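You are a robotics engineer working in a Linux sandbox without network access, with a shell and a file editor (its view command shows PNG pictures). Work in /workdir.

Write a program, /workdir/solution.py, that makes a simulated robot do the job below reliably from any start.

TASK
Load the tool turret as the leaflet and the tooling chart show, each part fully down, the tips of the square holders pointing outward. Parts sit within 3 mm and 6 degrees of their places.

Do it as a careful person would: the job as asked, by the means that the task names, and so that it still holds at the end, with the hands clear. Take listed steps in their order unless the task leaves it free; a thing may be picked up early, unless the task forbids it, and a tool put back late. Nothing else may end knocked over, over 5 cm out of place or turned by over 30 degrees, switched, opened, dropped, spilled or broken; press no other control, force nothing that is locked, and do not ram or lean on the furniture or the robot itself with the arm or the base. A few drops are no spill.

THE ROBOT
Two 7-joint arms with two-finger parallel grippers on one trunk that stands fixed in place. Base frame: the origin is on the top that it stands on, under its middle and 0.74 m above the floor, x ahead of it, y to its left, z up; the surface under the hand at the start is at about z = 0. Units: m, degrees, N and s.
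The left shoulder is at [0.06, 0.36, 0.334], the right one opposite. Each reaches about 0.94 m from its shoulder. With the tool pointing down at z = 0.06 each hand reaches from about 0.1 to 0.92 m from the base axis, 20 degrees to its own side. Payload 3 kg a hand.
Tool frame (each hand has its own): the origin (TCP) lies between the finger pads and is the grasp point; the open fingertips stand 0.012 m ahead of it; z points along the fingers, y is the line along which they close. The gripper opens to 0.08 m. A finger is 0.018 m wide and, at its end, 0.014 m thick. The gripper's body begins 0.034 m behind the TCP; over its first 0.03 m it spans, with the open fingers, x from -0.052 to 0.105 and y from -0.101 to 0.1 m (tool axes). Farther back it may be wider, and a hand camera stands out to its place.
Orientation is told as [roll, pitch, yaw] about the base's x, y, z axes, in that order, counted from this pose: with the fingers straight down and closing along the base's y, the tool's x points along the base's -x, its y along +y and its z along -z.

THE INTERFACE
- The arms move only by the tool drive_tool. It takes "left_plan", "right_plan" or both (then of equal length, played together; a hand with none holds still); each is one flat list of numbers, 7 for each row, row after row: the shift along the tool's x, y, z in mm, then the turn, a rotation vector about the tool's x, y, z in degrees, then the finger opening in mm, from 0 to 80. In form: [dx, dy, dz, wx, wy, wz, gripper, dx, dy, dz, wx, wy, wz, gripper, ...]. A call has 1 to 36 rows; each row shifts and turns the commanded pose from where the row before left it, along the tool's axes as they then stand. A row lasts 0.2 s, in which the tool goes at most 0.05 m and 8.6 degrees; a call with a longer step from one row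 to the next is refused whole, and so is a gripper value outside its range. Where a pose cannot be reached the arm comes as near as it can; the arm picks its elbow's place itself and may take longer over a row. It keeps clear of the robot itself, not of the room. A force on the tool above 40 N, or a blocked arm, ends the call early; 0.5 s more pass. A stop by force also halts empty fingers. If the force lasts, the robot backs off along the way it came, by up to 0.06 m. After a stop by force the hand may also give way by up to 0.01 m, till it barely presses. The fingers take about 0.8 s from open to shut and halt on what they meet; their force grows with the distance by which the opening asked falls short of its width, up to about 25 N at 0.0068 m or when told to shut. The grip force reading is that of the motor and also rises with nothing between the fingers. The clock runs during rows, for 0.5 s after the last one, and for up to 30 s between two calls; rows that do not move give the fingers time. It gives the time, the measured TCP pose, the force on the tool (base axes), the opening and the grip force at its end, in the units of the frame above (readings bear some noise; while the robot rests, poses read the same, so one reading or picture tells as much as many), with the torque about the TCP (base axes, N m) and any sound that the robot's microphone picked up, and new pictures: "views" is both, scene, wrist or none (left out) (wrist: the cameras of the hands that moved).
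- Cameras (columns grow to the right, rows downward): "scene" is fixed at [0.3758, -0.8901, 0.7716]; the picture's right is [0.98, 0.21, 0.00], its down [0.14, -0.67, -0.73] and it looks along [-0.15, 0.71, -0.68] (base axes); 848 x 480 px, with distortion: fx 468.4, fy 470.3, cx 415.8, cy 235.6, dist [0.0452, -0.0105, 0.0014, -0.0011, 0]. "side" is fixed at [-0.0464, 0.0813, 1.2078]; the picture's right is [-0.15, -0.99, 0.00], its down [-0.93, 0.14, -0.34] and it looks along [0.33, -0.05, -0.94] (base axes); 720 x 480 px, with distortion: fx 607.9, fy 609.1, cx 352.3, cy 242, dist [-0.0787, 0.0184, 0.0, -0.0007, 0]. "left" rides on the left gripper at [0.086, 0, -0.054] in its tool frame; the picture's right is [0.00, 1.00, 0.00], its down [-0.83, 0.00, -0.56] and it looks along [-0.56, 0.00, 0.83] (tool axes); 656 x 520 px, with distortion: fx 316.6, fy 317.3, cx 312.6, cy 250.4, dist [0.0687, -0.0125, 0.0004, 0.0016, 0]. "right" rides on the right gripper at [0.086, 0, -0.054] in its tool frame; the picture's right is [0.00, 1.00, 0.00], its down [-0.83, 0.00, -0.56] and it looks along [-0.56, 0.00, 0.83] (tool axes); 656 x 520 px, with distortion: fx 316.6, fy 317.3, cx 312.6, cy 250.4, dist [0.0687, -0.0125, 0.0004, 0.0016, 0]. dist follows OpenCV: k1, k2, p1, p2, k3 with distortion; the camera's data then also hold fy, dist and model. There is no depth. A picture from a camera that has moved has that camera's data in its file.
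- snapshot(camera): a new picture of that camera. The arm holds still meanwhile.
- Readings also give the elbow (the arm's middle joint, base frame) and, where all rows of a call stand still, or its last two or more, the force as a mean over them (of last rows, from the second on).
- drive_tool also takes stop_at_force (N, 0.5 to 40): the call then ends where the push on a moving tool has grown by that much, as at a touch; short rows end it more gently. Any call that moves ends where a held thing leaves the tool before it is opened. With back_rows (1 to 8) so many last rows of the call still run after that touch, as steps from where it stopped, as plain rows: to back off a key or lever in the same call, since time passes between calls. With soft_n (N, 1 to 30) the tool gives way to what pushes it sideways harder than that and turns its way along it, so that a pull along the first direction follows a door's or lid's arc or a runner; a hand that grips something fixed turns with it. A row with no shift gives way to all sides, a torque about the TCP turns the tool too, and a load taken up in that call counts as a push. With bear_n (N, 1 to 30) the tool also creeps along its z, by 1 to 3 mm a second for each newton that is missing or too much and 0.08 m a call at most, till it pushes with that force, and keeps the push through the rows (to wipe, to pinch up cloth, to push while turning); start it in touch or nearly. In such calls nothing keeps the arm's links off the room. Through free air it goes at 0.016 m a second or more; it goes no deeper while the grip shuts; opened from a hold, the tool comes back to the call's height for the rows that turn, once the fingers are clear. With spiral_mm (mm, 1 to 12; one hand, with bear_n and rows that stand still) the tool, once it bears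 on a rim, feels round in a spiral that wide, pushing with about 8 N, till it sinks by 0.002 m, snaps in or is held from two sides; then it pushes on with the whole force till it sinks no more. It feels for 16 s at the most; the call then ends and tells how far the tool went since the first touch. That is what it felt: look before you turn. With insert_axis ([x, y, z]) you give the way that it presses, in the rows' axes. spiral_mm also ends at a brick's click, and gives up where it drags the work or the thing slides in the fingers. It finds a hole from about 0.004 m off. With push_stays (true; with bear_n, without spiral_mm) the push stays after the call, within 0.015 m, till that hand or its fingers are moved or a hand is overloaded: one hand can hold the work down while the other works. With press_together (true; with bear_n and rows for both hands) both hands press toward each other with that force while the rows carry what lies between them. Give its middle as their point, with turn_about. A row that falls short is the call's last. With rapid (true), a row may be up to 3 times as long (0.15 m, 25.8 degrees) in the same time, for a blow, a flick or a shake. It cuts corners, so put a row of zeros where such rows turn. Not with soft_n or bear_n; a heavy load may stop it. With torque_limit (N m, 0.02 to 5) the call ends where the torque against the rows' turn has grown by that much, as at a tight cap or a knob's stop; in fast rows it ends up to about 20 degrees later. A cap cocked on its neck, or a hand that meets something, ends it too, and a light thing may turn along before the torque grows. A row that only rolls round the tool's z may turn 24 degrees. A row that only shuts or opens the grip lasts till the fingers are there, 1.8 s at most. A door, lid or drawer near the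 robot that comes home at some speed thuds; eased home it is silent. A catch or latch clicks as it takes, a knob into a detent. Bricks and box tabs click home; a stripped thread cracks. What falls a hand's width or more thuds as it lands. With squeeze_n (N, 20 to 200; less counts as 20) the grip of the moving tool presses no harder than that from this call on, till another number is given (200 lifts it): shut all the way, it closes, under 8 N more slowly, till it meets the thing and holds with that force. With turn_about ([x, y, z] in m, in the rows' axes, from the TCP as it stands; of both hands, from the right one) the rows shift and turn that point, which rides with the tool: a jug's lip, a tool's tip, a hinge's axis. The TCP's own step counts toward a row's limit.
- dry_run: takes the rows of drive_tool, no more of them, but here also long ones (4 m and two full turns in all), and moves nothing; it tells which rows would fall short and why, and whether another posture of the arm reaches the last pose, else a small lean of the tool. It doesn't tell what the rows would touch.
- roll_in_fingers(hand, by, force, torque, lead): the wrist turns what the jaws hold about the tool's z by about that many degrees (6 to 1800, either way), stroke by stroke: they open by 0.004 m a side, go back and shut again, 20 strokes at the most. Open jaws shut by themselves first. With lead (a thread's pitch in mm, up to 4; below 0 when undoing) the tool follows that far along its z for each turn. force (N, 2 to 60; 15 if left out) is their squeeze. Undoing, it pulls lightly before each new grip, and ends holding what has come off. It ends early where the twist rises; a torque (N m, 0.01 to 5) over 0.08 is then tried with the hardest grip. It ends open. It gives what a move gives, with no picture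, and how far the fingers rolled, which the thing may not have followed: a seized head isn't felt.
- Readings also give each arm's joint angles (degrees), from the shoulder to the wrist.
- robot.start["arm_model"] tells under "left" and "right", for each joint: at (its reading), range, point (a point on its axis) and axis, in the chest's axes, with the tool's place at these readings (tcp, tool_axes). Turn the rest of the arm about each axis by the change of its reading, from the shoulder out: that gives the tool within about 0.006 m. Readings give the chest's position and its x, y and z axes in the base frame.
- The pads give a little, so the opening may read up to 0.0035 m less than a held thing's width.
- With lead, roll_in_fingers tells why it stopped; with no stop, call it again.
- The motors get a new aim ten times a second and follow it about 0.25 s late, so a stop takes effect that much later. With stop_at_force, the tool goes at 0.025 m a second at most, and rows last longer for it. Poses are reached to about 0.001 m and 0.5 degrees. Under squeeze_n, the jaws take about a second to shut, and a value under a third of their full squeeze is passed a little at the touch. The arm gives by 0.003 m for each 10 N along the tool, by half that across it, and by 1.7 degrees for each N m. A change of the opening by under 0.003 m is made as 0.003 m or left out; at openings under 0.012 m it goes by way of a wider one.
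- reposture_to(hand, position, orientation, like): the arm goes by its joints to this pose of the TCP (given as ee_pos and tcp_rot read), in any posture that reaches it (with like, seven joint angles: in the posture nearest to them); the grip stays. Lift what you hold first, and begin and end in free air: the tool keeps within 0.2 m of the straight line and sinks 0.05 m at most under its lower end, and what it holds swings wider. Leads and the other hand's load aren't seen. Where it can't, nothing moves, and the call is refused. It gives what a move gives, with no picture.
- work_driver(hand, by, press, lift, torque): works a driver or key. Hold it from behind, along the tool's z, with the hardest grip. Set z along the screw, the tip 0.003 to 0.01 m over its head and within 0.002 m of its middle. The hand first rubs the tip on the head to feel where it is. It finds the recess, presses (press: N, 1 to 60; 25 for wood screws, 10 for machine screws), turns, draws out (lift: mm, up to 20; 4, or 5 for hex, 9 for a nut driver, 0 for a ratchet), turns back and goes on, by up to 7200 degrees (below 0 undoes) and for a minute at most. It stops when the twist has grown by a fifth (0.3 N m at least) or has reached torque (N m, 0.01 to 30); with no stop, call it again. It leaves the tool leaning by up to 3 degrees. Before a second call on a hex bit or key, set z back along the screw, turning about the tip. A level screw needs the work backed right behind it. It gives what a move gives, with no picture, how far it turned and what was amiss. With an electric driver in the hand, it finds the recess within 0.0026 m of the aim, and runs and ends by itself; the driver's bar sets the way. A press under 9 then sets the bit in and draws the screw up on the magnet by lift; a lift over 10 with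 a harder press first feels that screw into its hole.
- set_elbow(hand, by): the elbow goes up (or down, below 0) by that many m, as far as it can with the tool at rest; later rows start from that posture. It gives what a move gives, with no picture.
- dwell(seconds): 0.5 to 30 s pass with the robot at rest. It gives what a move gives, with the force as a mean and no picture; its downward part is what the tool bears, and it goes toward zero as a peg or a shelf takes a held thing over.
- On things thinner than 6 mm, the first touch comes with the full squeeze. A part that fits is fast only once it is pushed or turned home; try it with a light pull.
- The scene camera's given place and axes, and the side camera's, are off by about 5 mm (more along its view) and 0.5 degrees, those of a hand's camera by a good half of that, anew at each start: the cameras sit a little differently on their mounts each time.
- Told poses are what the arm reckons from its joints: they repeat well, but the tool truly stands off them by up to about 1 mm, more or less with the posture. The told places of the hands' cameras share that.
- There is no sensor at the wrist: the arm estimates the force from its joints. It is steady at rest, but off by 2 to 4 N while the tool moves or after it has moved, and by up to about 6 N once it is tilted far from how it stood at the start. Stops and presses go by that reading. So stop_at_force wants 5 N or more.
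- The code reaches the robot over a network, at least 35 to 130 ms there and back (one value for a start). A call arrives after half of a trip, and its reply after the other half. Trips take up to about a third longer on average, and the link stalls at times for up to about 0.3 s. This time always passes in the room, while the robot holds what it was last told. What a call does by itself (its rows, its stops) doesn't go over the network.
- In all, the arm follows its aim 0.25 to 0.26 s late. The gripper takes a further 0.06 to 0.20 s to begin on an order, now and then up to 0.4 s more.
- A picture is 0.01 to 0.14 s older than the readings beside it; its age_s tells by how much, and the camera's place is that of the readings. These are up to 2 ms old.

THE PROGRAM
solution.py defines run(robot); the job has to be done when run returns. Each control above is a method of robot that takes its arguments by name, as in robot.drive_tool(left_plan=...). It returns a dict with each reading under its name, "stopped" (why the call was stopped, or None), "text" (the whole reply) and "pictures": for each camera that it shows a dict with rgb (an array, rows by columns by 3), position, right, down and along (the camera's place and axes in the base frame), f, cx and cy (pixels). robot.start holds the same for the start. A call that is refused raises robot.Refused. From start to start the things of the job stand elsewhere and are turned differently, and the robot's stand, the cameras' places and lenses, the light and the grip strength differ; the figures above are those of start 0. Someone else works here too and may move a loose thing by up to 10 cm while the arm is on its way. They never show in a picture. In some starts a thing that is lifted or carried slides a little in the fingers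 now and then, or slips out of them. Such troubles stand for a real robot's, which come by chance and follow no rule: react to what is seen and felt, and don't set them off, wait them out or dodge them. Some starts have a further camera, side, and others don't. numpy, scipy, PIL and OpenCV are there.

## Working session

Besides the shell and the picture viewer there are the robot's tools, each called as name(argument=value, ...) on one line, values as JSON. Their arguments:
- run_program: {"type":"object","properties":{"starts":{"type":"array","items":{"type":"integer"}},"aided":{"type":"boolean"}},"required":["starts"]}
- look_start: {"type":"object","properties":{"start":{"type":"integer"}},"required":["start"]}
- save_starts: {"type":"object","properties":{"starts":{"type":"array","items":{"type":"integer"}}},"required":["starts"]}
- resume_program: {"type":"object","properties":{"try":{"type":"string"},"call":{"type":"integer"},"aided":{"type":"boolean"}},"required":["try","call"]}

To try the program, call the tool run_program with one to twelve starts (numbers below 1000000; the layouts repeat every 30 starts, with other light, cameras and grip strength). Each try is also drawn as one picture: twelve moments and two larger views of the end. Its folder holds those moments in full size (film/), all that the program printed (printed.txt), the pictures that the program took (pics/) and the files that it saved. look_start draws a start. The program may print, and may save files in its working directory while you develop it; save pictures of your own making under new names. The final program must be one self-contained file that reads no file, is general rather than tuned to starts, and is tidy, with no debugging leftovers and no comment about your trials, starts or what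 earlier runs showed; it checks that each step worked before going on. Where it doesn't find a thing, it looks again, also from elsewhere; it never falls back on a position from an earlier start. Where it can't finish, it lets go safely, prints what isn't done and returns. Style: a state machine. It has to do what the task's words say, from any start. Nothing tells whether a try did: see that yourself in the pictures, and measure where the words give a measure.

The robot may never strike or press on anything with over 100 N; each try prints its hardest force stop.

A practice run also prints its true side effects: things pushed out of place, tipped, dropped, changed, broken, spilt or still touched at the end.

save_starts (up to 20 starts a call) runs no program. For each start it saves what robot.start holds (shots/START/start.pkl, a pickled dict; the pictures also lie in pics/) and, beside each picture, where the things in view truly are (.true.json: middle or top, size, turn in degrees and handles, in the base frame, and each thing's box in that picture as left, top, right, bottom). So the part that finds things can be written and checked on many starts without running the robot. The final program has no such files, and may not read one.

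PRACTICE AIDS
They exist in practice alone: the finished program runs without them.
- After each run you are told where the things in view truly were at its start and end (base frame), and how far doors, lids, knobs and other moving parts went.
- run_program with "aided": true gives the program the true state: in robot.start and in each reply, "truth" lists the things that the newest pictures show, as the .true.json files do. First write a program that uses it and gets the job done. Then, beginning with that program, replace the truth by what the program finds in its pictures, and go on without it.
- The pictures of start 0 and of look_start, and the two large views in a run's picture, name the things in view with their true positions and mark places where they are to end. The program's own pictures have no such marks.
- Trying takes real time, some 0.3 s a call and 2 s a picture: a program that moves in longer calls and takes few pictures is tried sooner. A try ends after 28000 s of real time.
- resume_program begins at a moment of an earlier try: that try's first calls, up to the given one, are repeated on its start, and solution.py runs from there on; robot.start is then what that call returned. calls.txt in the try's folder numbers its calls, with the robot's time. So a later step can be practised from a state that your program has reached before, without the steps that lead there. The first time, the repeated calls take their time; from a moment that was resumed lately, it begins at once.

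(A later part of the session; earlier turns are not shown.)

run_program(starts=[3,4,8,13,22,23], aided=true)

```text
start 3: the program crashed; ended at 262 s after 147 calls; force stops 0; side effects: none; picture: runs/016_start3/film.png
truly, at the start (base frame, m): round tool holder middle [0.111, 0.163, 0.034], turned 104.0 degrees; round tool holder middle [0.163, 0.063, 0.034], turned -106.0 degrees; round tool holder middle [0.13, -0.452, 0.034], turned 92.0 degrees; round tool holder middle [0.457, -0.545, 0.034], turned 59.0 degrees; square tool holder middle [0.542, 0.189, 0.033], turned -134.0 degrees; square tool holder middle [0.174, -0.168, 0.033], turned 155.0 degrees; blanking stopper middle [0.206, 0.072, 0.022], turned -26.0 degrees; blanking stopper middle [0.421, -0.413, 0.022], turned 102.0 degrees; reducing sleeve middle [0.454, 0.198, 0.019], turned -85.0 degrees; reducing sleeve middle [0.407, -0.252, 0.019], turned 110.0 degrees; twist drill middle [0.368, 0.321, 0.062], turned -94.0 degrees; reamer middle [0.334, -0.51, 0.049], turned -90.0 degrees; boring bar middle [0.423, 0.317, 0.05], turned -94.0 degrees; stock stop middle [0.166, -0.27, 0.014], turned -48.0 degrees; leaflet middle [0.622, -0.08, 0.133], turned -93.0 degrees; tooling chart middle [0.628, -0.552, 0.133], turned -78.0 degrees
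truly, at the end (base frame, m): round tool holder middle [0.111, 0.163, 0.034], turned 104.0 degrees; round tool holder middle [0.163, 0.063, 0.034], turned -106.0 degrees; round tool holder middle [0.13, -0.452, 0.034], turned 92.0 degrees; round tool holder middle [0.457, -0.545, 0.034], turned 59.0 degrees; square tool holder middle [0.506, 0.09, 0.02], turned -100.0 degrees; square tool holder middle [0.241, -0.1, 0.057], turned -180.0 degrees; blanking stopper middle [0.206, 0.072, 0.022], turned -26.0 degrees; blanking stopper middle [0.421, -0.413, 0.022], turned 102.0 degrees; reducing sleeve middle [0.454, 0.198, 0.019], turned -85.0 degrees; reducing sleeve middle [0.407, -0.252, 0.019], turned 110.0 degrees; twist drill middle [0.368, 0.321, 0.062], turned -94.0 degrees; reamer middle [0.334, -0.51, 0.049], turned -90.0 degrees; boring bar middle [0.423, 0.317, 0.05], turned -94.0 degrees; stock stop middle [0.16, -0.619, 0.034], turned 41.0 degrees; holder stand middle [0.345, 0.112, 0.019], turned -79.0 degrees; tool stand middle [0.368, 0.321, 0.016], turned -94.0 degrees
grip: a square holder is not where it was
Traceback (most recent call last):
  File "solution.py", line 1935, in run
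    try: _run(r)
         ~~~~^^^
  File "solution.py", line 1896, in run
    Loader(robot).run()
    ~~~~~~~~~~~~~~~~~^^
  File "solution.py", line 1649, in run
    state = getattr(self, state.name.lower())()
  File "solution.py", line 1732, in grip
    correction = self.sight(view)
  File "solution.py", line 1704, in sight
    missed = [part] * (view.shows(part, self.scene.things) and not self.scene.confirm(part, [view]))
             ~~~~~~~^~~~~~~~~~~~~~~~~~~~~~~~~~~~~~~~~~~~~~~~~~~~~~~~~~~~~~~~~~~~~~~~~~~~~~~~~~~~~~~~
TypeError: can't multiply sequence by non-int of type 'numpy.bool'

start 4: the program ran to its end; ended at 622 s after 359 calls; force stops 0; side effects: none; picture: runs/016_start4/film.png
truly, at the start (base frame, m): round tool holder middle [0.194, 0.14, 0.034], turned -76.0 degrees; round tool holder middle [0.556, 0.282, 0.034], turned -115.0 degrees; round tool holder middle [0.12, -0.217, 0.034], turned 74.0 degrees; round tool holder middle [0.205, -0.066, 0.034], turned -19.0 degrees; square tool holder middle [0.242, 0.47, 0.033], turned -67.0 degrees; square tool holder middle [0.13, -0.073, 0.033], turned 173.0 degrees; blanking stopper middle [0.438, 0.391, 0.022], turned 75.0 degrees; blanking stopper middle [0.288, -0.492, 0.022], turned 87.0 degrees; reducing sleeve middle [0.213, 0.382, 0.02], turned -18.0 degrees; reducing sleeve middle [0.388, -0.483, 0.019], turned 135.0 degrees; twist drill middle [0.307, 0.39, 0.062], turned -90.0 degrees; reamer middle [0.325, -0.398, 0.049], turned -89.0 degrees; boring bar middle [0.362, 0.39, 0.05], turned -90.0 degrees; stock stop middle [0.237, -0.129, 0.034], turned -174.0 degrees; leaflet middle [0.625, 0.003, 0.133], turned -91.0 degrees; tooling chart middle [0.614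, -0.449, 0.133], turned -104.0 degrees
truly, at the end (base frame, m): round tool holder middle [0.194, 0.14, 0.034], turned -76.0 degrees; round tool holder middle [0.556, 0.282, 0.034], turned -115.0 degrees; round tool holder middle [0.12, -0.217, 0.034], turned 74.0 degrees; round tool holder middle [0.205, -0.066, 0.034], turned -19.0 degrees; square tool holder middle [0.213, 0.472, 0.033], turned -6.0 degrees; blanking stopper middle [0.34, -0.086, 0.058], turned 30.0 degrees; blanking stopper middle [0.279, 0.061, 0.058], turned -103.0 degrees; reducing sleeve middle [0.213, 0.382, 0.02], turned -18.0 degrees; reducing sleeve middle [0.388, -0.483, 0.019], turned 135.0 degrees; twist drill middle [0.307, 0.39, 0.062], turned -90.0 degrees; reamer middle [0.325, -0.398, 0.049], turned -89.0 degrees; boring bar middle [0.362, 0.39, 0.05], turned -90.0 degrees; stock stop middle [0.237, -0.129, 0.034], turned -174.0 degrees
approach: a square holder is not where it was
grip: a square holder is not where it was
grip: the fingers did not close on the square holder
Not done: square holder in station 6, round holder in station 2, round holder in station 4, round holder in station 5, round holder in station 7, sleeve in station 2, sleeve in station 5, stock stop in station 7, boring bar in station 4, reamer in station 5, twist drill in station 2

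start 8: the program ran to its end; ended at 559 s after 350 calls; force stops 0; side effects: none; picture: runs/016_start8/film.png
truly, at the start (base frame, m): round tool holder middle [0.113, 0.144, 0.034], turned -175.0 degrees; round tool holder middle [0.194, -0.088, 0.034], turned 104.0 degrees; round tool holder middle [0.409, -0.174, 0.034], turned -77.0 degrees; round tool holder middle [0.175, -0.181, 0.034], turned 35.0 degrees; square tool holder middle [0.433, 0.139, 0.033], turned 162.0 degrees; square tool holder middle [0.26, -0.129, 0.033], turned -69.0 degrees; blanking stopper middle [0.207, 0.144, 0.022], turned 36.0 degrees; blanking stopper middle [0.315, -0.473, 0.022], turned -159.0 degrees; reducing sleeve middle [0.492, 0.418, 0.019], turned 31.0 degrees; reducing sleeve middle [0.482, -0.328, 0.019], turned -50.0 degrees; twist drill middle [0.356, 0.418, 0.062], turned -94.0 degrees; reamer middle [0.344, -0.403, 0.049], turned -92.0 degrees; boring bar middle [0.411, 0.415, 0.05], turned -94.0 degrees; stock stop middle [0.472, -0.511, 0.034], turned -140.0 degrees; tooling chart middle [0.641, -0.428, 0.133], turned -91.0 degrees; leaflet middle [0.628, 0.028, 0.133], turned -98.0 degrees
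truly, at the end (base frame, m): round tool holder middle [0.401, -0.061, 0.058], turned 140.0 degrees; round tool holder middle [0.426, 0.0, 0.058], turned -127.0 degrees; round tool holder middle [0.279, -0.061, 0.058], turned -131.0 degrees; round tool holder middle [0.138, -0.251, 0.02], turned -146.0 degrees; square tool holder middle [0.242, 0.0, 0.057], turned -180.0 degrees; square tool holder middle [0.41, 0.07, 0.057], turned 45.0 degrees; blanking stopper middle [0.279, 0.061, 0.058], turned 35.0 degrees; blanking stopper middle [0.34, -0.086, 0.058], turned -19.0 degrees; reducing sleeve middle [0.492, 0.418, 0.019], turned 31.0 degrees; reducing sleeve middle [0.482, -0.328, 0.019], turned -50.0 degrees; twist drill middle [0.356, 0.418, 0.062], turned -94.0 degrees; reamer middle [0.344, -0.403, 0.049], turned -92.0 degrees; boring bar middle [0.411, 0.415, 0.05], turned -94.0 degrees; stock stop middle [0.472, -0.511, 0.034], turned -140.0 degrees
carry: the left arm was stopped (stopped (left hand): the held thing left the tool; the commanded pose is now the measured one)
Not done: round holder in station 7, sleeve in station 2, sleeve in station 5, stock stop in station 7, boring bar in station 4, reamer in station 5, twist drill in station 2

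start 13: the program crashed; ended at 500 s after 303 calls; force stops 0; side effects: none; picture: runs/016_start13/film.png
truly, at the start (base frame, m): round tool holder middle [0.47, -0.058, 0.034], turned 146.0 degrees; round tool holder middle [0.183, -0.269, 0.034], turned -28.0 degrees; round tool holder middle [0.144, -0.614, 0.034], turned 63.0 degrees; round tool holder middle [0.451, -0.292, 0.034], turned -132.0 degrees; square tool holder middle [0.17, -0.052, 0.033], turned -6.0 degrees; square tool holder middle [0.117, -0.532, 0.02], turned 122.0 degrees; blanking stopper middle [0.181, -0.123, 0.022], turned -21.0 degrees; blanking stopper middle [0.459, -0.511, 0.022], turned -113.0 degrees; reducing sleeve middle [0.081, 0.021, 0.019], turned 102.0 degrees; reducing sleeve middle [0.384, -0.545, 0.019], turned 26.0 degrees; twist drill middle [0.275, 0.228, 0.062], turned -116.0 degrees; reamer middle [0.335, -0.608, 0.049], turned -93.0 degrees; boring bar middle [0.324, 0.205, 0.05], turned -116.0 degrees; stock stop middle [0.376, -0.428, 0.034], turned 56.0 degrees; leaflet middle [0.631, -0.145, 0.133], turned -87.0 degrees; tooling chart middle [0.597, -0.547, 0.133], turned -90.0 degrees
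truly, at the end (base frame, m): round tool holder middle [0.279, -0.261, 0.058], turned -3.0 degrees; round tool holder middle [0.34, -0.114, 0.058], turned -82.0 degrees; round tool holder middle [0.426, -0.2, 0.058], turned 112.0 degrees; round tool holder middle [0.401, -0.261, 0.058], turned -129.0 degrees; square tool holder middle [0.242, -0.2, 0.057], turned 180.0 degrees; square tool holder middle [0.41, -0.131, 0.057], turned 45.0 degrees; blanking stopper middle [0.34, -0.286, 0.058], turned -93.0 degrees; blanking stopper middle [0.279, -0.139, 0.058], turned 10.0 degrees; reducing sleeve middle [0.081, 0.021, 0.019], turned 102.0 degrees; reducing sleeve middle [0.279, -0.261, 0.085], turned 67.0 degrees; twist drill middle [0.275, 0.228, 0.062], turned -116.0 degrees; reamer middle [0.335, -0.608, 0.049], turned -93.0 degrees; boring bar middle [0.324, 0.205, 0.05], turned -116.0 degrees; stock stop middle [0.376, -0.428, 0.034], turned 56.0 degrees; holder stand middle [0.295, 0.075, 0.019], turned -90.0 degrees; tool stand middle [0.275, 0.228, 0.016], turned -116.0 degrees
grip: a red stopper is not where it was
Traceback (most recent call last):
  File "solution.py", line 1935, in run
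    try: _run(r)
         ~~~~^^^
  File "solution.py", line 1896, in run
    Loader(robot).run()
    ~~~~~~~~~~~~~~~~~^^
  File "solution.py", line 1649, in run
    state = getattr(self, state.name.lower())()
  File "solution.py", line 1724, in approach
    return State.GRIP if self.sight(self.eyes.snap(arm)) < 0.004 else State.CHOOSE
                         ~~~~~~~~~~^^^^^^^^^^^^^^^^^^^^^
  File "solution.py", line 1704, in sight
    missed = [part] * (view.shows(part, self.scene.things) and not self.scene.confirm(part, [view]))
             ~~~~~~~^~~~~~~~~~~~~~~~~~~~~~~~~~~~~~~~~~~~~~~~~~~~~~~~~~~~~~~~~~~~~~~~~~~~~~~~~~~~~~~~
TypeError: can't multiply sequence by non-int of type 'numpy.bool'

start 22: the program crashed; ended at 382 s after 222 calls; force stops 0; side effects: none; picture: runs/016_start22/film.png
truly, at the start (base frame, m): round tool holder middle [0.254, 0.038, 0.034], turned 67.0 degrees; round tool holder middle [0.438, 0.007, 0.034], turned -41.0 degrees; round tool holder middle [0.237, -0.21, 0.034], turned 120.0 degrees; round tool holder middle [0.126, -0.089, 0.034], turned -163.0 degrees; square tool holder middle [0.422, 0.111, 0.033], turned -48.0 degrees; square tool holder middle [0.449, -0.569, 0.033], turned 139.0 degrees; blanking stopper middle [0.174, 0.219, 0.022], turned -40.0 degrees; blanking stopper middle [0.364, -0.265, 0.016], turned 162.0 degrees; reducing sleeve middle [0.464, 0.378, 0.019], turned 171.0 degrees; reducing sleeve middle [0.316, -0.526, 0.02], turned 99.0 degrees; twist drill middle [0.338, 0.328, 0.062], turned -91.0 degrees; reamer middle [0.312, -0.488, 0.049], turned -91.0 degrees; boring bar middle [0.393, 0.327, 0.05], turned -91.0 degrees; stock stop middle [0.079, -0.471, 0.034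], turned -79.0 degrees; leaflet middle [0.626, -0.081, 0.133], turned -83.0 degrees; tooling chart middle [0.64, -0.53, 0.133], turned -97.0 degrees
truly, at the end (base frame, m): round tool holder middle [0.426, -0.1, 0.058], turned -71.0 degrees; round tool holder middle [0.28, -0.161, 0.058], turned -127.0 degrees; round tool holder middle [0.237, -0.21, 0.034], turned 120.0 degrees; square tool holder middle [0.242, -0.1, 0.057], turned -180.0 degrees; square tool holder middle [0.41, -0.03, 0.057], turned 45.0 degrees; blanking stopper middle [0.34, -0.186, 0.058], turned 47.0 degrees; blanking stopper middle [0.279, -0.039, 0.058], turned -160.0 degrees; reducing sleeve middle [0.464, 0.378, 0.019], turned 171.0 degrees; reducing sleeve middle [0.316, -0.526, 0.02], turned 99.0 degrees; twist drill middle [0.338, 0.328, 0.062], turned -91.0 degrees; reamer middle [0.312, -0.488, 0.049], turned -91.0 degrees; boring bar middle [0.393, 0.327, 0.05], turned -91.0 degrees; holder stand middle [0.295, -0.375, 0.019], turned -90.0 degrees; tool stand middle [0.312, -0.488, 0.016], turned -91.0 degrees; holder stand middle [0.295, 0.175, 0.019], turned -90.0 degrees; leaflet middle [0.626, -0.081, 0.133], turned -83.0 degrees
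Traceback (most recent call last):
  File "solution.py", line 1935, in run
    try: _run(r)
         ~~~~^^^
  File "solution.py", line 1896, in run
    Loader(robot).run()
    ~~~~~~~~~~~~~~~~~^^
  File "solution.py", line 1649, in run
    state = getattr(self, state.name.lower())()
  File "solution.py", line 1732, in grip
    correction = self.sight(view)
  File "solution.py", line 1704, in sight
    missed = [part] * (view.shows(part, self.scene.things) and not self.scene.confirm(part, [view]))
             ~~~~~~~^~~~~~~~~~~~~~~~~~~~~~~~~~~~~~~~~~~~~~~~~~~~~~~~~~~~~~~~~~~~~~~~~~~~~~~~~~~~~~~~
TypeError: can't multiply sequence by non-int of type 'numpy.bool'

start 23: the program crashed; ended at 266 s after 144 calls; force stops 0; side effects: none; picture: runs/016_start23/film.png
truly, at the start (base frame, m): round tool holder middle [0.366, 0.172, 0.034], turned -17.0 degrees; round tool holder middle [0.276, 0.528, 0.034], turned 49.0 degrees; round tool holder middle [0.159, -0.107, 0.034], turned -14.0 degrees; round tool holder middle [0.003, -0.185, 0.034], turned -180.0 degrees; square tool holder middle [0.087, 0.083, 0.033], turned -145.0 degrees; square tool holder middle [0.391, -0.282, 0.033], turned -76.0 degrees; blanking stopper middle [0.293, 0.193, 0.023], turned -161.0 degrees; blanking stopper middle [0.154, -0.468, 0.022], turned -160.0 degrees; reducing sleeve middle [0.22, -0.135, 0.019], turned 160.0 degrees; twist drill middle [0.326, 0.42, 0.062], turned -89.0 degrees; reamer middle [0.269, -0.389, 0.049], turned -93.0 degrees; boring bar middle [0.381, 0.421, 0.05], turned -89.0 degrees; stock stop middle [0.323, -0.488, 0.034], turned -164.0 degrees; leaflet middle [0.53, 0.047, 0.133], turned -86.0 degrees; tool stand middle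 [0.326, 0.42, 0.016], turned -89.0 degrees; holder stand middle [0.245, 0.275, 0.019], turned -90.0 degrees
truly, at the end (base frame, m): round tool holder middle [0.366, 0.172, 0.034], turned -17.0 degrees; round tool holder middle [0.276, 0.528, 0.034], turned 49.0 degrees; round tool holder middle [0.159, -0.107, 0.034], turned -14.0 degrees; round tool holder middle [0.003, -0.185, 0.034], turned -180.0 degrees; square tool holder middle [0.36, 0.07, 0.057], turned 45.0 degrees; square tool holder middle [0.192, 0.0, 0.057], turned 180.0 degrees; blanking stopper middle [0.293, 0.193, 0.023], turned -161.0 degrees; blanking stopper middle [0.23, 0.061, 0.058], turned 18.0 degrees; reducing sleeve middle [0.22, -0.135, 0.019], turned 160.0 degrees; twist drill middle [0.326, 0.42, 0.062], turned -89.0 degrees; reamer middle [0.269, -0.389, 0.049], turned -93.0 degrees; boring bar middle [0.381, 0.421, 0.05], turned -89.0 degrees; stock stop middle [0.323, -0.488, 0.034], turned -164.0 degrees; holder stand middle [0.245, 0.275, 0.019], turned -90.0 degrees; tool stand middle [0.326, 0.42, 0.016], turned -89.0 degrees; leaflet middle [0.53, 0.047, 0.133], turned -86.0 degrees
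Traceback (most recent call last):
  File "solution.py", line 1935, in run
    try: _run(r)
         ~~~~^^^
  File "solution.py", line 1896, in run
    Loader(robot).run()
    ~~~~~~~~~~~~~~~~~^^
  File "solution.py", line 1649, in run
    state = getattr(self, state.name.lower())()
  File "solution.py", line 1732, in grip
    correction = self.sight(view)
  File "solution.py", line 1704, in sight
    missed = [part] * (view.shows(part, self.scene.things) and not self.scene.confirm(part, [view]))
             ~~~~~~~^~~~~~~~~~~~~~~~~~~~~~~~~~~~~~~~~~~~~~~~~~~~~~~~~~~~~~~~~~~~~~~~~~~~~~~~~~~~~~~~
TypeError: can't multiply sequence by non-int of type 'numpy.bool'
```

```bash
cd /workdir; wc -l src/*; cat src/p9_machine.py
```

```text
   19 src/p0_head.py
  160 src/p1_geometry.py
  197 src/p2_things.py
  149 src/p3_arm.py
  273 src/p4_vision.py
  351 src/p5_scene.py
  181 src/p6_motion.py
  235 src/p7_planning.py
   53 src/p8_looking.py
  278 src/p9_machine.py
 1896 total


# ------------------------------------------------------------------------- the state machine

State = enum.Enum("State", "SURVEY CHOOSE APPROACH GRIP LIFT CARRY ALIGN LOWER RELEASE RECOVER REVIEW INSPECT LET_GO DONE")
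UPSIDE_DOWN = frame(Z * STOPPER.length, turn(0, np.pi))
MOST_TROUBLES, MOST_CARRIES, MOST_SEARCHES = 30, 45, 3


class Loader:
    """Each state is the method of that name; it checks its own result and returns the next state."""

    def __init__(self, robot):
        self.rig = Rig(robot)
        self.scene = self.rig.scene
        self.planner = Planner(self.rig)
        self.eyes = Eyes(self.planner)
        self.arm = self.rig.arms[0]
        self.plan = None                                  # the carry in hand
        self.target = None                                # the tool pose that the hand is making for
        self.doubt = None                                 # the place to look at after a trouble
        self.doubted = set()                              # things that were missed once, and looked for since
        self.troubles = self.carries = self.searches = self.attempts = 0
        self.inspected = False

    def run(self):
        state = State.SURVEY
        while state is not State.DONE:
            try:
                trace("state", state.name)
                state = getattr(self, state.name.lower())()
            except (Trouble, self.rig.robot.Refused) as trouble:
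                print(f"{state.name.lower()}: {trouble}")
                self.troubles += 1
                state = (State.DONE if state is State.LET_GO else
                         State.RECOVER if self.troubles < MOST_TROUBLES else State.LET_GO)
        placed = self.scene.placed()
        undone = [f"{kind.name} in station {station}" for kind, station in JOBS if (kind, station) not in placed]
        print("Not done: " + ", ".join(undone) if undone else "The turret is loaded.")

    def survey(self):
        """Finds all things, and how the cameras sit on the hands."""
        self.scene.things[:] = self.scene.all(MAST, FOOT) + [UNSEEN]
        for arm in self.rig.arms:
            self.rig.rise(arm, 0.34 - arm.pose[2, 3])
        views = self.eyes.everywhere(scatter=min(self.troubles, 1))
        self.scene.things.remove(UNSEEN)
        self.scene.balance(views)
        self.scene.find_bench(views)
        self.scene.search_furniture(views)
        if any(self.scene.missing()[kind] for kind in (TURRET, *BOARDS)):
            self.scene.bench = None
            raise Trouble("the turret or a board is not to be seen")
        self.scene.calibrate(views)
        self.scene.prop_boards(views)
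        self.scene.search_parts(views)
        hub = self.scene.all(TURRET)[0].middle
        for arm in self.rig.arms[::-1]:
            views += self.eyes.around(hub, 0.22, arm)
        self.scene.calibrate(views)
        for part in self.scene.all(*PARTS):
            self.scene.confirm(part, views)
        self.doubt = hub
        return State.REVIEW if self.scene.missing() else State.CHOOSE

    def choose(self):
        """Plans the next carry for the first step of the leaflet that is not done."""
        placed = self.scene.placed()
        steps = [[job for job in step if job not in placed] for step in STEPS]
        if not any(steps):
            return State.LET_GO if self.inspected else State.INSPECT
        self.plan = self.planner.next_carry(next(filter(None, steps)), placed)
        trace("plan", self.plan)
        if self.plan and self.carries < MOST_CARRIES:
            self.arm, self.inspected = self.plan.arm, False
            return State.APPROACH
        self.searches += 1
        self.doubt = None
        for arm in self.rig.arms:
            arm.barred.clear()
        return State.REVIEW if self.searches <= MOST_SEARCHES and not self.plan else State.LET_GO

    def sight(self, view):
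        """Checks the part before the hand and its neighbours; tells by how far the aim had to change."""
        part, before = self.plan.part, self.plan.part.pose
        missed = [part] * (view.shows(part, self.scene.things) and not self.scene.confirm(part, [view]))
        for thing in missed + self.scene.gone(view):
            if thing not in self.doubted:
                self.doubted.add(thing)
                self.doubt = thing.middle
                raise Trouble(f"a {thing.kind.name} is not where it was")
        aim, self.target = self.target, part.pose @ inverse(before) @ self.target
        return norm(self.target[:3, 3] - aim[:3, 3])

    def approach(self):
        """Brings the open hand over the part, and looks whether it is still there."""
        arm, part = self.arm, self.plan.part
        self.target, self.doubt = self.plan.pick.tool, part.middle
        self.rig.park(self.rig.other(arm))
        self.rig.set_fingers(arm, opening_for(self.target, self.plan.width, self.scene.without(part)))
        try:
            self.rig.travel(arm, self.plan.pick.hover)
        except NoWay:
            return State.CHOOSE
        self.carries += 1
        return State.GRIP if self.sight(self.eyes.snap(arm)) < 0.004 else State.CHOOSE

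    def grip(self):
        """Comes down round the part, shuts the fingers and checks their opening."""
        arm, part = self.arm, self.plan.part
        self.rig.glide(arm, shifted(self.target, RISE * Z))
        self.rig.glide(arm, self.target, 0.005, force=7)
        view = self.eyes.snap(arm)
        correction = self.sight(view)
        if self.scene.upside_down(part, view):
            part.pose = part.pose @ UPSIDE_DOWN
            self.rig.rise(arm, RISE)
            return State.CHOOSE
        if correction > 0.001:
            self.rig.glide(arm, self.target, 0.003, force=7)
        opening = arm.asked
        self.rig.set_fingers(arm, 0)
        trace("grip", part, self.plan.width, arm.opening)
        self.scene.things.remove(part)
        if not -0.0035 < arm.opening - self.plan.width < 0.002:
            self.rig.set_fingers(arm, opening)
            raise Trouble(f"the fingers did not close on the {part.kind.name}")
        arm.load, self.attempts = Thing(part.kind, inverse(self.target) @ part.pose), 0
        return State.LIFT

    def lift(self):
        """Lifts the part clear and looks how it lies in the fingers."""
        arm, part = self.arm, self.plan.part
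        self.rig.rise(arm, RISE)
        self.check_hold()
        view = self.eyes.snap(arm)
        self.scene.measure(arm.load, view)
        if self.scene.upside_down(Thing(part.kind, view.tool @ arm.load.pose), view):
            part.pose, arm.load.pose = part.pose @ UPSIDE_DOWN, arm.load.pose @ UPSIDE_DOWN
        return State.CARRY

    def carry(self):
        """Takes the load over its goal; failing that, over a place where it can be set aside."""
        arm, plan = self.arm, self.plan
        self.attempts += 1
        goals = itertools.chain([plan.goal] * (self.attempts < 5), self.planner.rests(plan.part), [plan.part.pose])
        for goal in goals:
            for _ in range(3):
                stance = self.planner.set_down(arm, goal)
                if not stance:
                    break
                with contextlib.suppress(NoWay):
                    self.rig.travel(arm, stance.hover)
                    self.plan = plan._replace(goal=stance.tool @ arm.load.pose, job=plan.job if goal is plan.goal else None)
                    return State.ALIGN
        raise Trouble(f"there is no place for the {plan.part.kind.name}")

    def aim(self):
        """Sees where the load is in the fingers and where its seat is; tells by how far the aim changed."""
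        arm, goal = self.arm, self.plan.goal
        self.check_hold()
        before, view = goal @ inverse(arm.load.pose), self.eyes.snap(arm)
        error = np.zeros(3)
        if self.plan.job:
            error = self.scene.register(view, Thing(arm.load.kind, view.tool @ arm.load.pose))
        self.scene.measure(arm.load, view)
        self.target = shifted(goal @ inverse(arm.load.pose), error)
        return norm(apply(self.target, BODY_POINTS) - apply(before, BODY_POINTS)).max()

    def align(self):
        """Brings the load in line with its goal, just above where it will first touch."""
        arm = self.arm
        if self.aim() > 0.008 and self.attempts < 7:
            return State.CARRY
        heights = np.arange(0, RISE, 0.002)
        gaps = clearance(self.scene.things, apply(shifted(self.plan.goal, heights[:, None] * Z), arm.load.kind.shank.vertices))
        near = heights[min(np.argmax(gaps > 0.008) or len(heights), len(heights) - 1)]
        self.rig.glide(arm, shifted(self.target, RISE * Z))
        self.rig.glide(arm, shifted(self.target, near * Z), 0.005, force=8)
        self.aim()
        self.rig.glide(arm, shifted(self.target, near * Z), 0.003)
        return State.LOWER

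    def lower(self):
        """Presses the load lightly home, and feels for the hole if it stops on the rim."""
        arm = self.arm
        short = self.press()
        if short > 0.003 and self.plan.job:
            down = (-arm.pose[2, :3]).tolist()
            self.rig.command("drive_tool", **{f"{arm.name}_plan": [0.0] * 14}, bear_n=8, spiral_mm=4, insert_axis=down)
            short = self.press()
        if short > 0.003 and self.attempts < 7:
            raise Trouble(f"the {arm.load.kind.name} stops {short * 1000:.0f} mm short")
        return State.RELEASE

    def press(self):
        """Goes straight down until the load bears; tells how far it is from being fully down."""
        arm = self.arm
        self.check_hold()
        stopped = self.rig.feel(arm, shifted(arm.pose, (self.target[2, 3] - 0.002 - arm.pose[2, 3]) * Z), 0.0025, 10 if self.plan.job else 7)
        trace("lower", stopped, arm.pose[2, 3] - self.target[2, 3], arm.force)
        self.check_hold()
        return arm.pose[2, 3] - self.target[2, 3]

    def release(self):
        """Lets go, rises, and looks whether the part stays as it was set."""
        arm, part = self.arm, self.plan.part
        self.rig.set_fingers(arm, opening_for(arm.pose, round(arm.opening, 3), self.scene.things))
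        arm.load, part.pose = None, self.plan.goal
        self.doubt = part.middle
        self.scene.things.append(part)
        self.planner.shifts[part] += not self.plan.job
        self.doubted.discard(part)
        self.rig.rise(arm, RISE)
        view = self.eyes.snap(arm)
        if self.plan.job:
            self.scene.register(view, part)
        if not view.shows(part, self.scene.things):
            return State.REVIEW
        if not self.scene.confirm(part, [view]):
            raise Trouble(f"the {part.kind.name} does not stay as it was set")
        return State.CHOOSE

    def holds(self):
        return self.arm.load is not None and self.arm.opening > 0.008

    def check_hold(self):
        if not self.holds():
            raise Trouble(f"the {self.arm.load.kind.name} slipped out")

    def recover(self):
        """Gets the hand clear after a trouble; a part that is still held is carried on."""
        arm = self.arm
        if self.scene.bench is None:
            return State.SURVEY
        if self.holds():
            self.rig.rise(arm, 0.14 - (arm.pose @ arm.load.pose)[2, 3])
            self.scene.measure(arm.load, self.eyes.snap(arm))
            return State.CARRY
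        if arm.load:
            arm.load, self.doubt = None, arm.pose[:3, 3] * (1, 1, 0)
        self.rig.rise(arm, 0.22 - arm.pose[2, 3])
        return State.REVIEW

    def review(self):
        """Looks again where there is doubt, and over the whole bench if something stays missing."""
        views = []
        if self.doubt is not None:
            views = self.eyes.around(self.doubt, 0.28)
            self.scene.review(views)
        if self.scene.missing() or not views:
            self.scene.review(views + self.eyes.everywhere(scatter=1))
        trace("review", self.scene)
        return State.CHOOSE

    def inspect(self):
        """Looks at the loaded turret from all sides."""
        hub = self.scene.all(TURRET)[0].middle + 0.05 * Z
        self.scene.review([view for arm in self.rig.arms for view in self.eyes.around(hub, 0.28, arm)])
        self.inspected = True
        return State.CHOOSE

    def let_go(self):
        """Sets down what is still held, and takes both hands away."""
        arm = self.arm
        if self.holds():
            self.rig.feel(arm, shifted(arm.pose, -arm.pose[2, 3] * Z), 0.005, 7)
            self.rig.set_fingers(arm, arm.opening + 2 * PLAY)
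        arm.load = None
        for arm in (arm, self.rig.other(arm)):
            self.rig.rise(arm, 0.22 - arm.pose[2, 3])
            with contextlib.suppress(NoWay):
                self.rig.park(arm)
        return State.DONE


def run(robot):
    Loader(robot).run()
```

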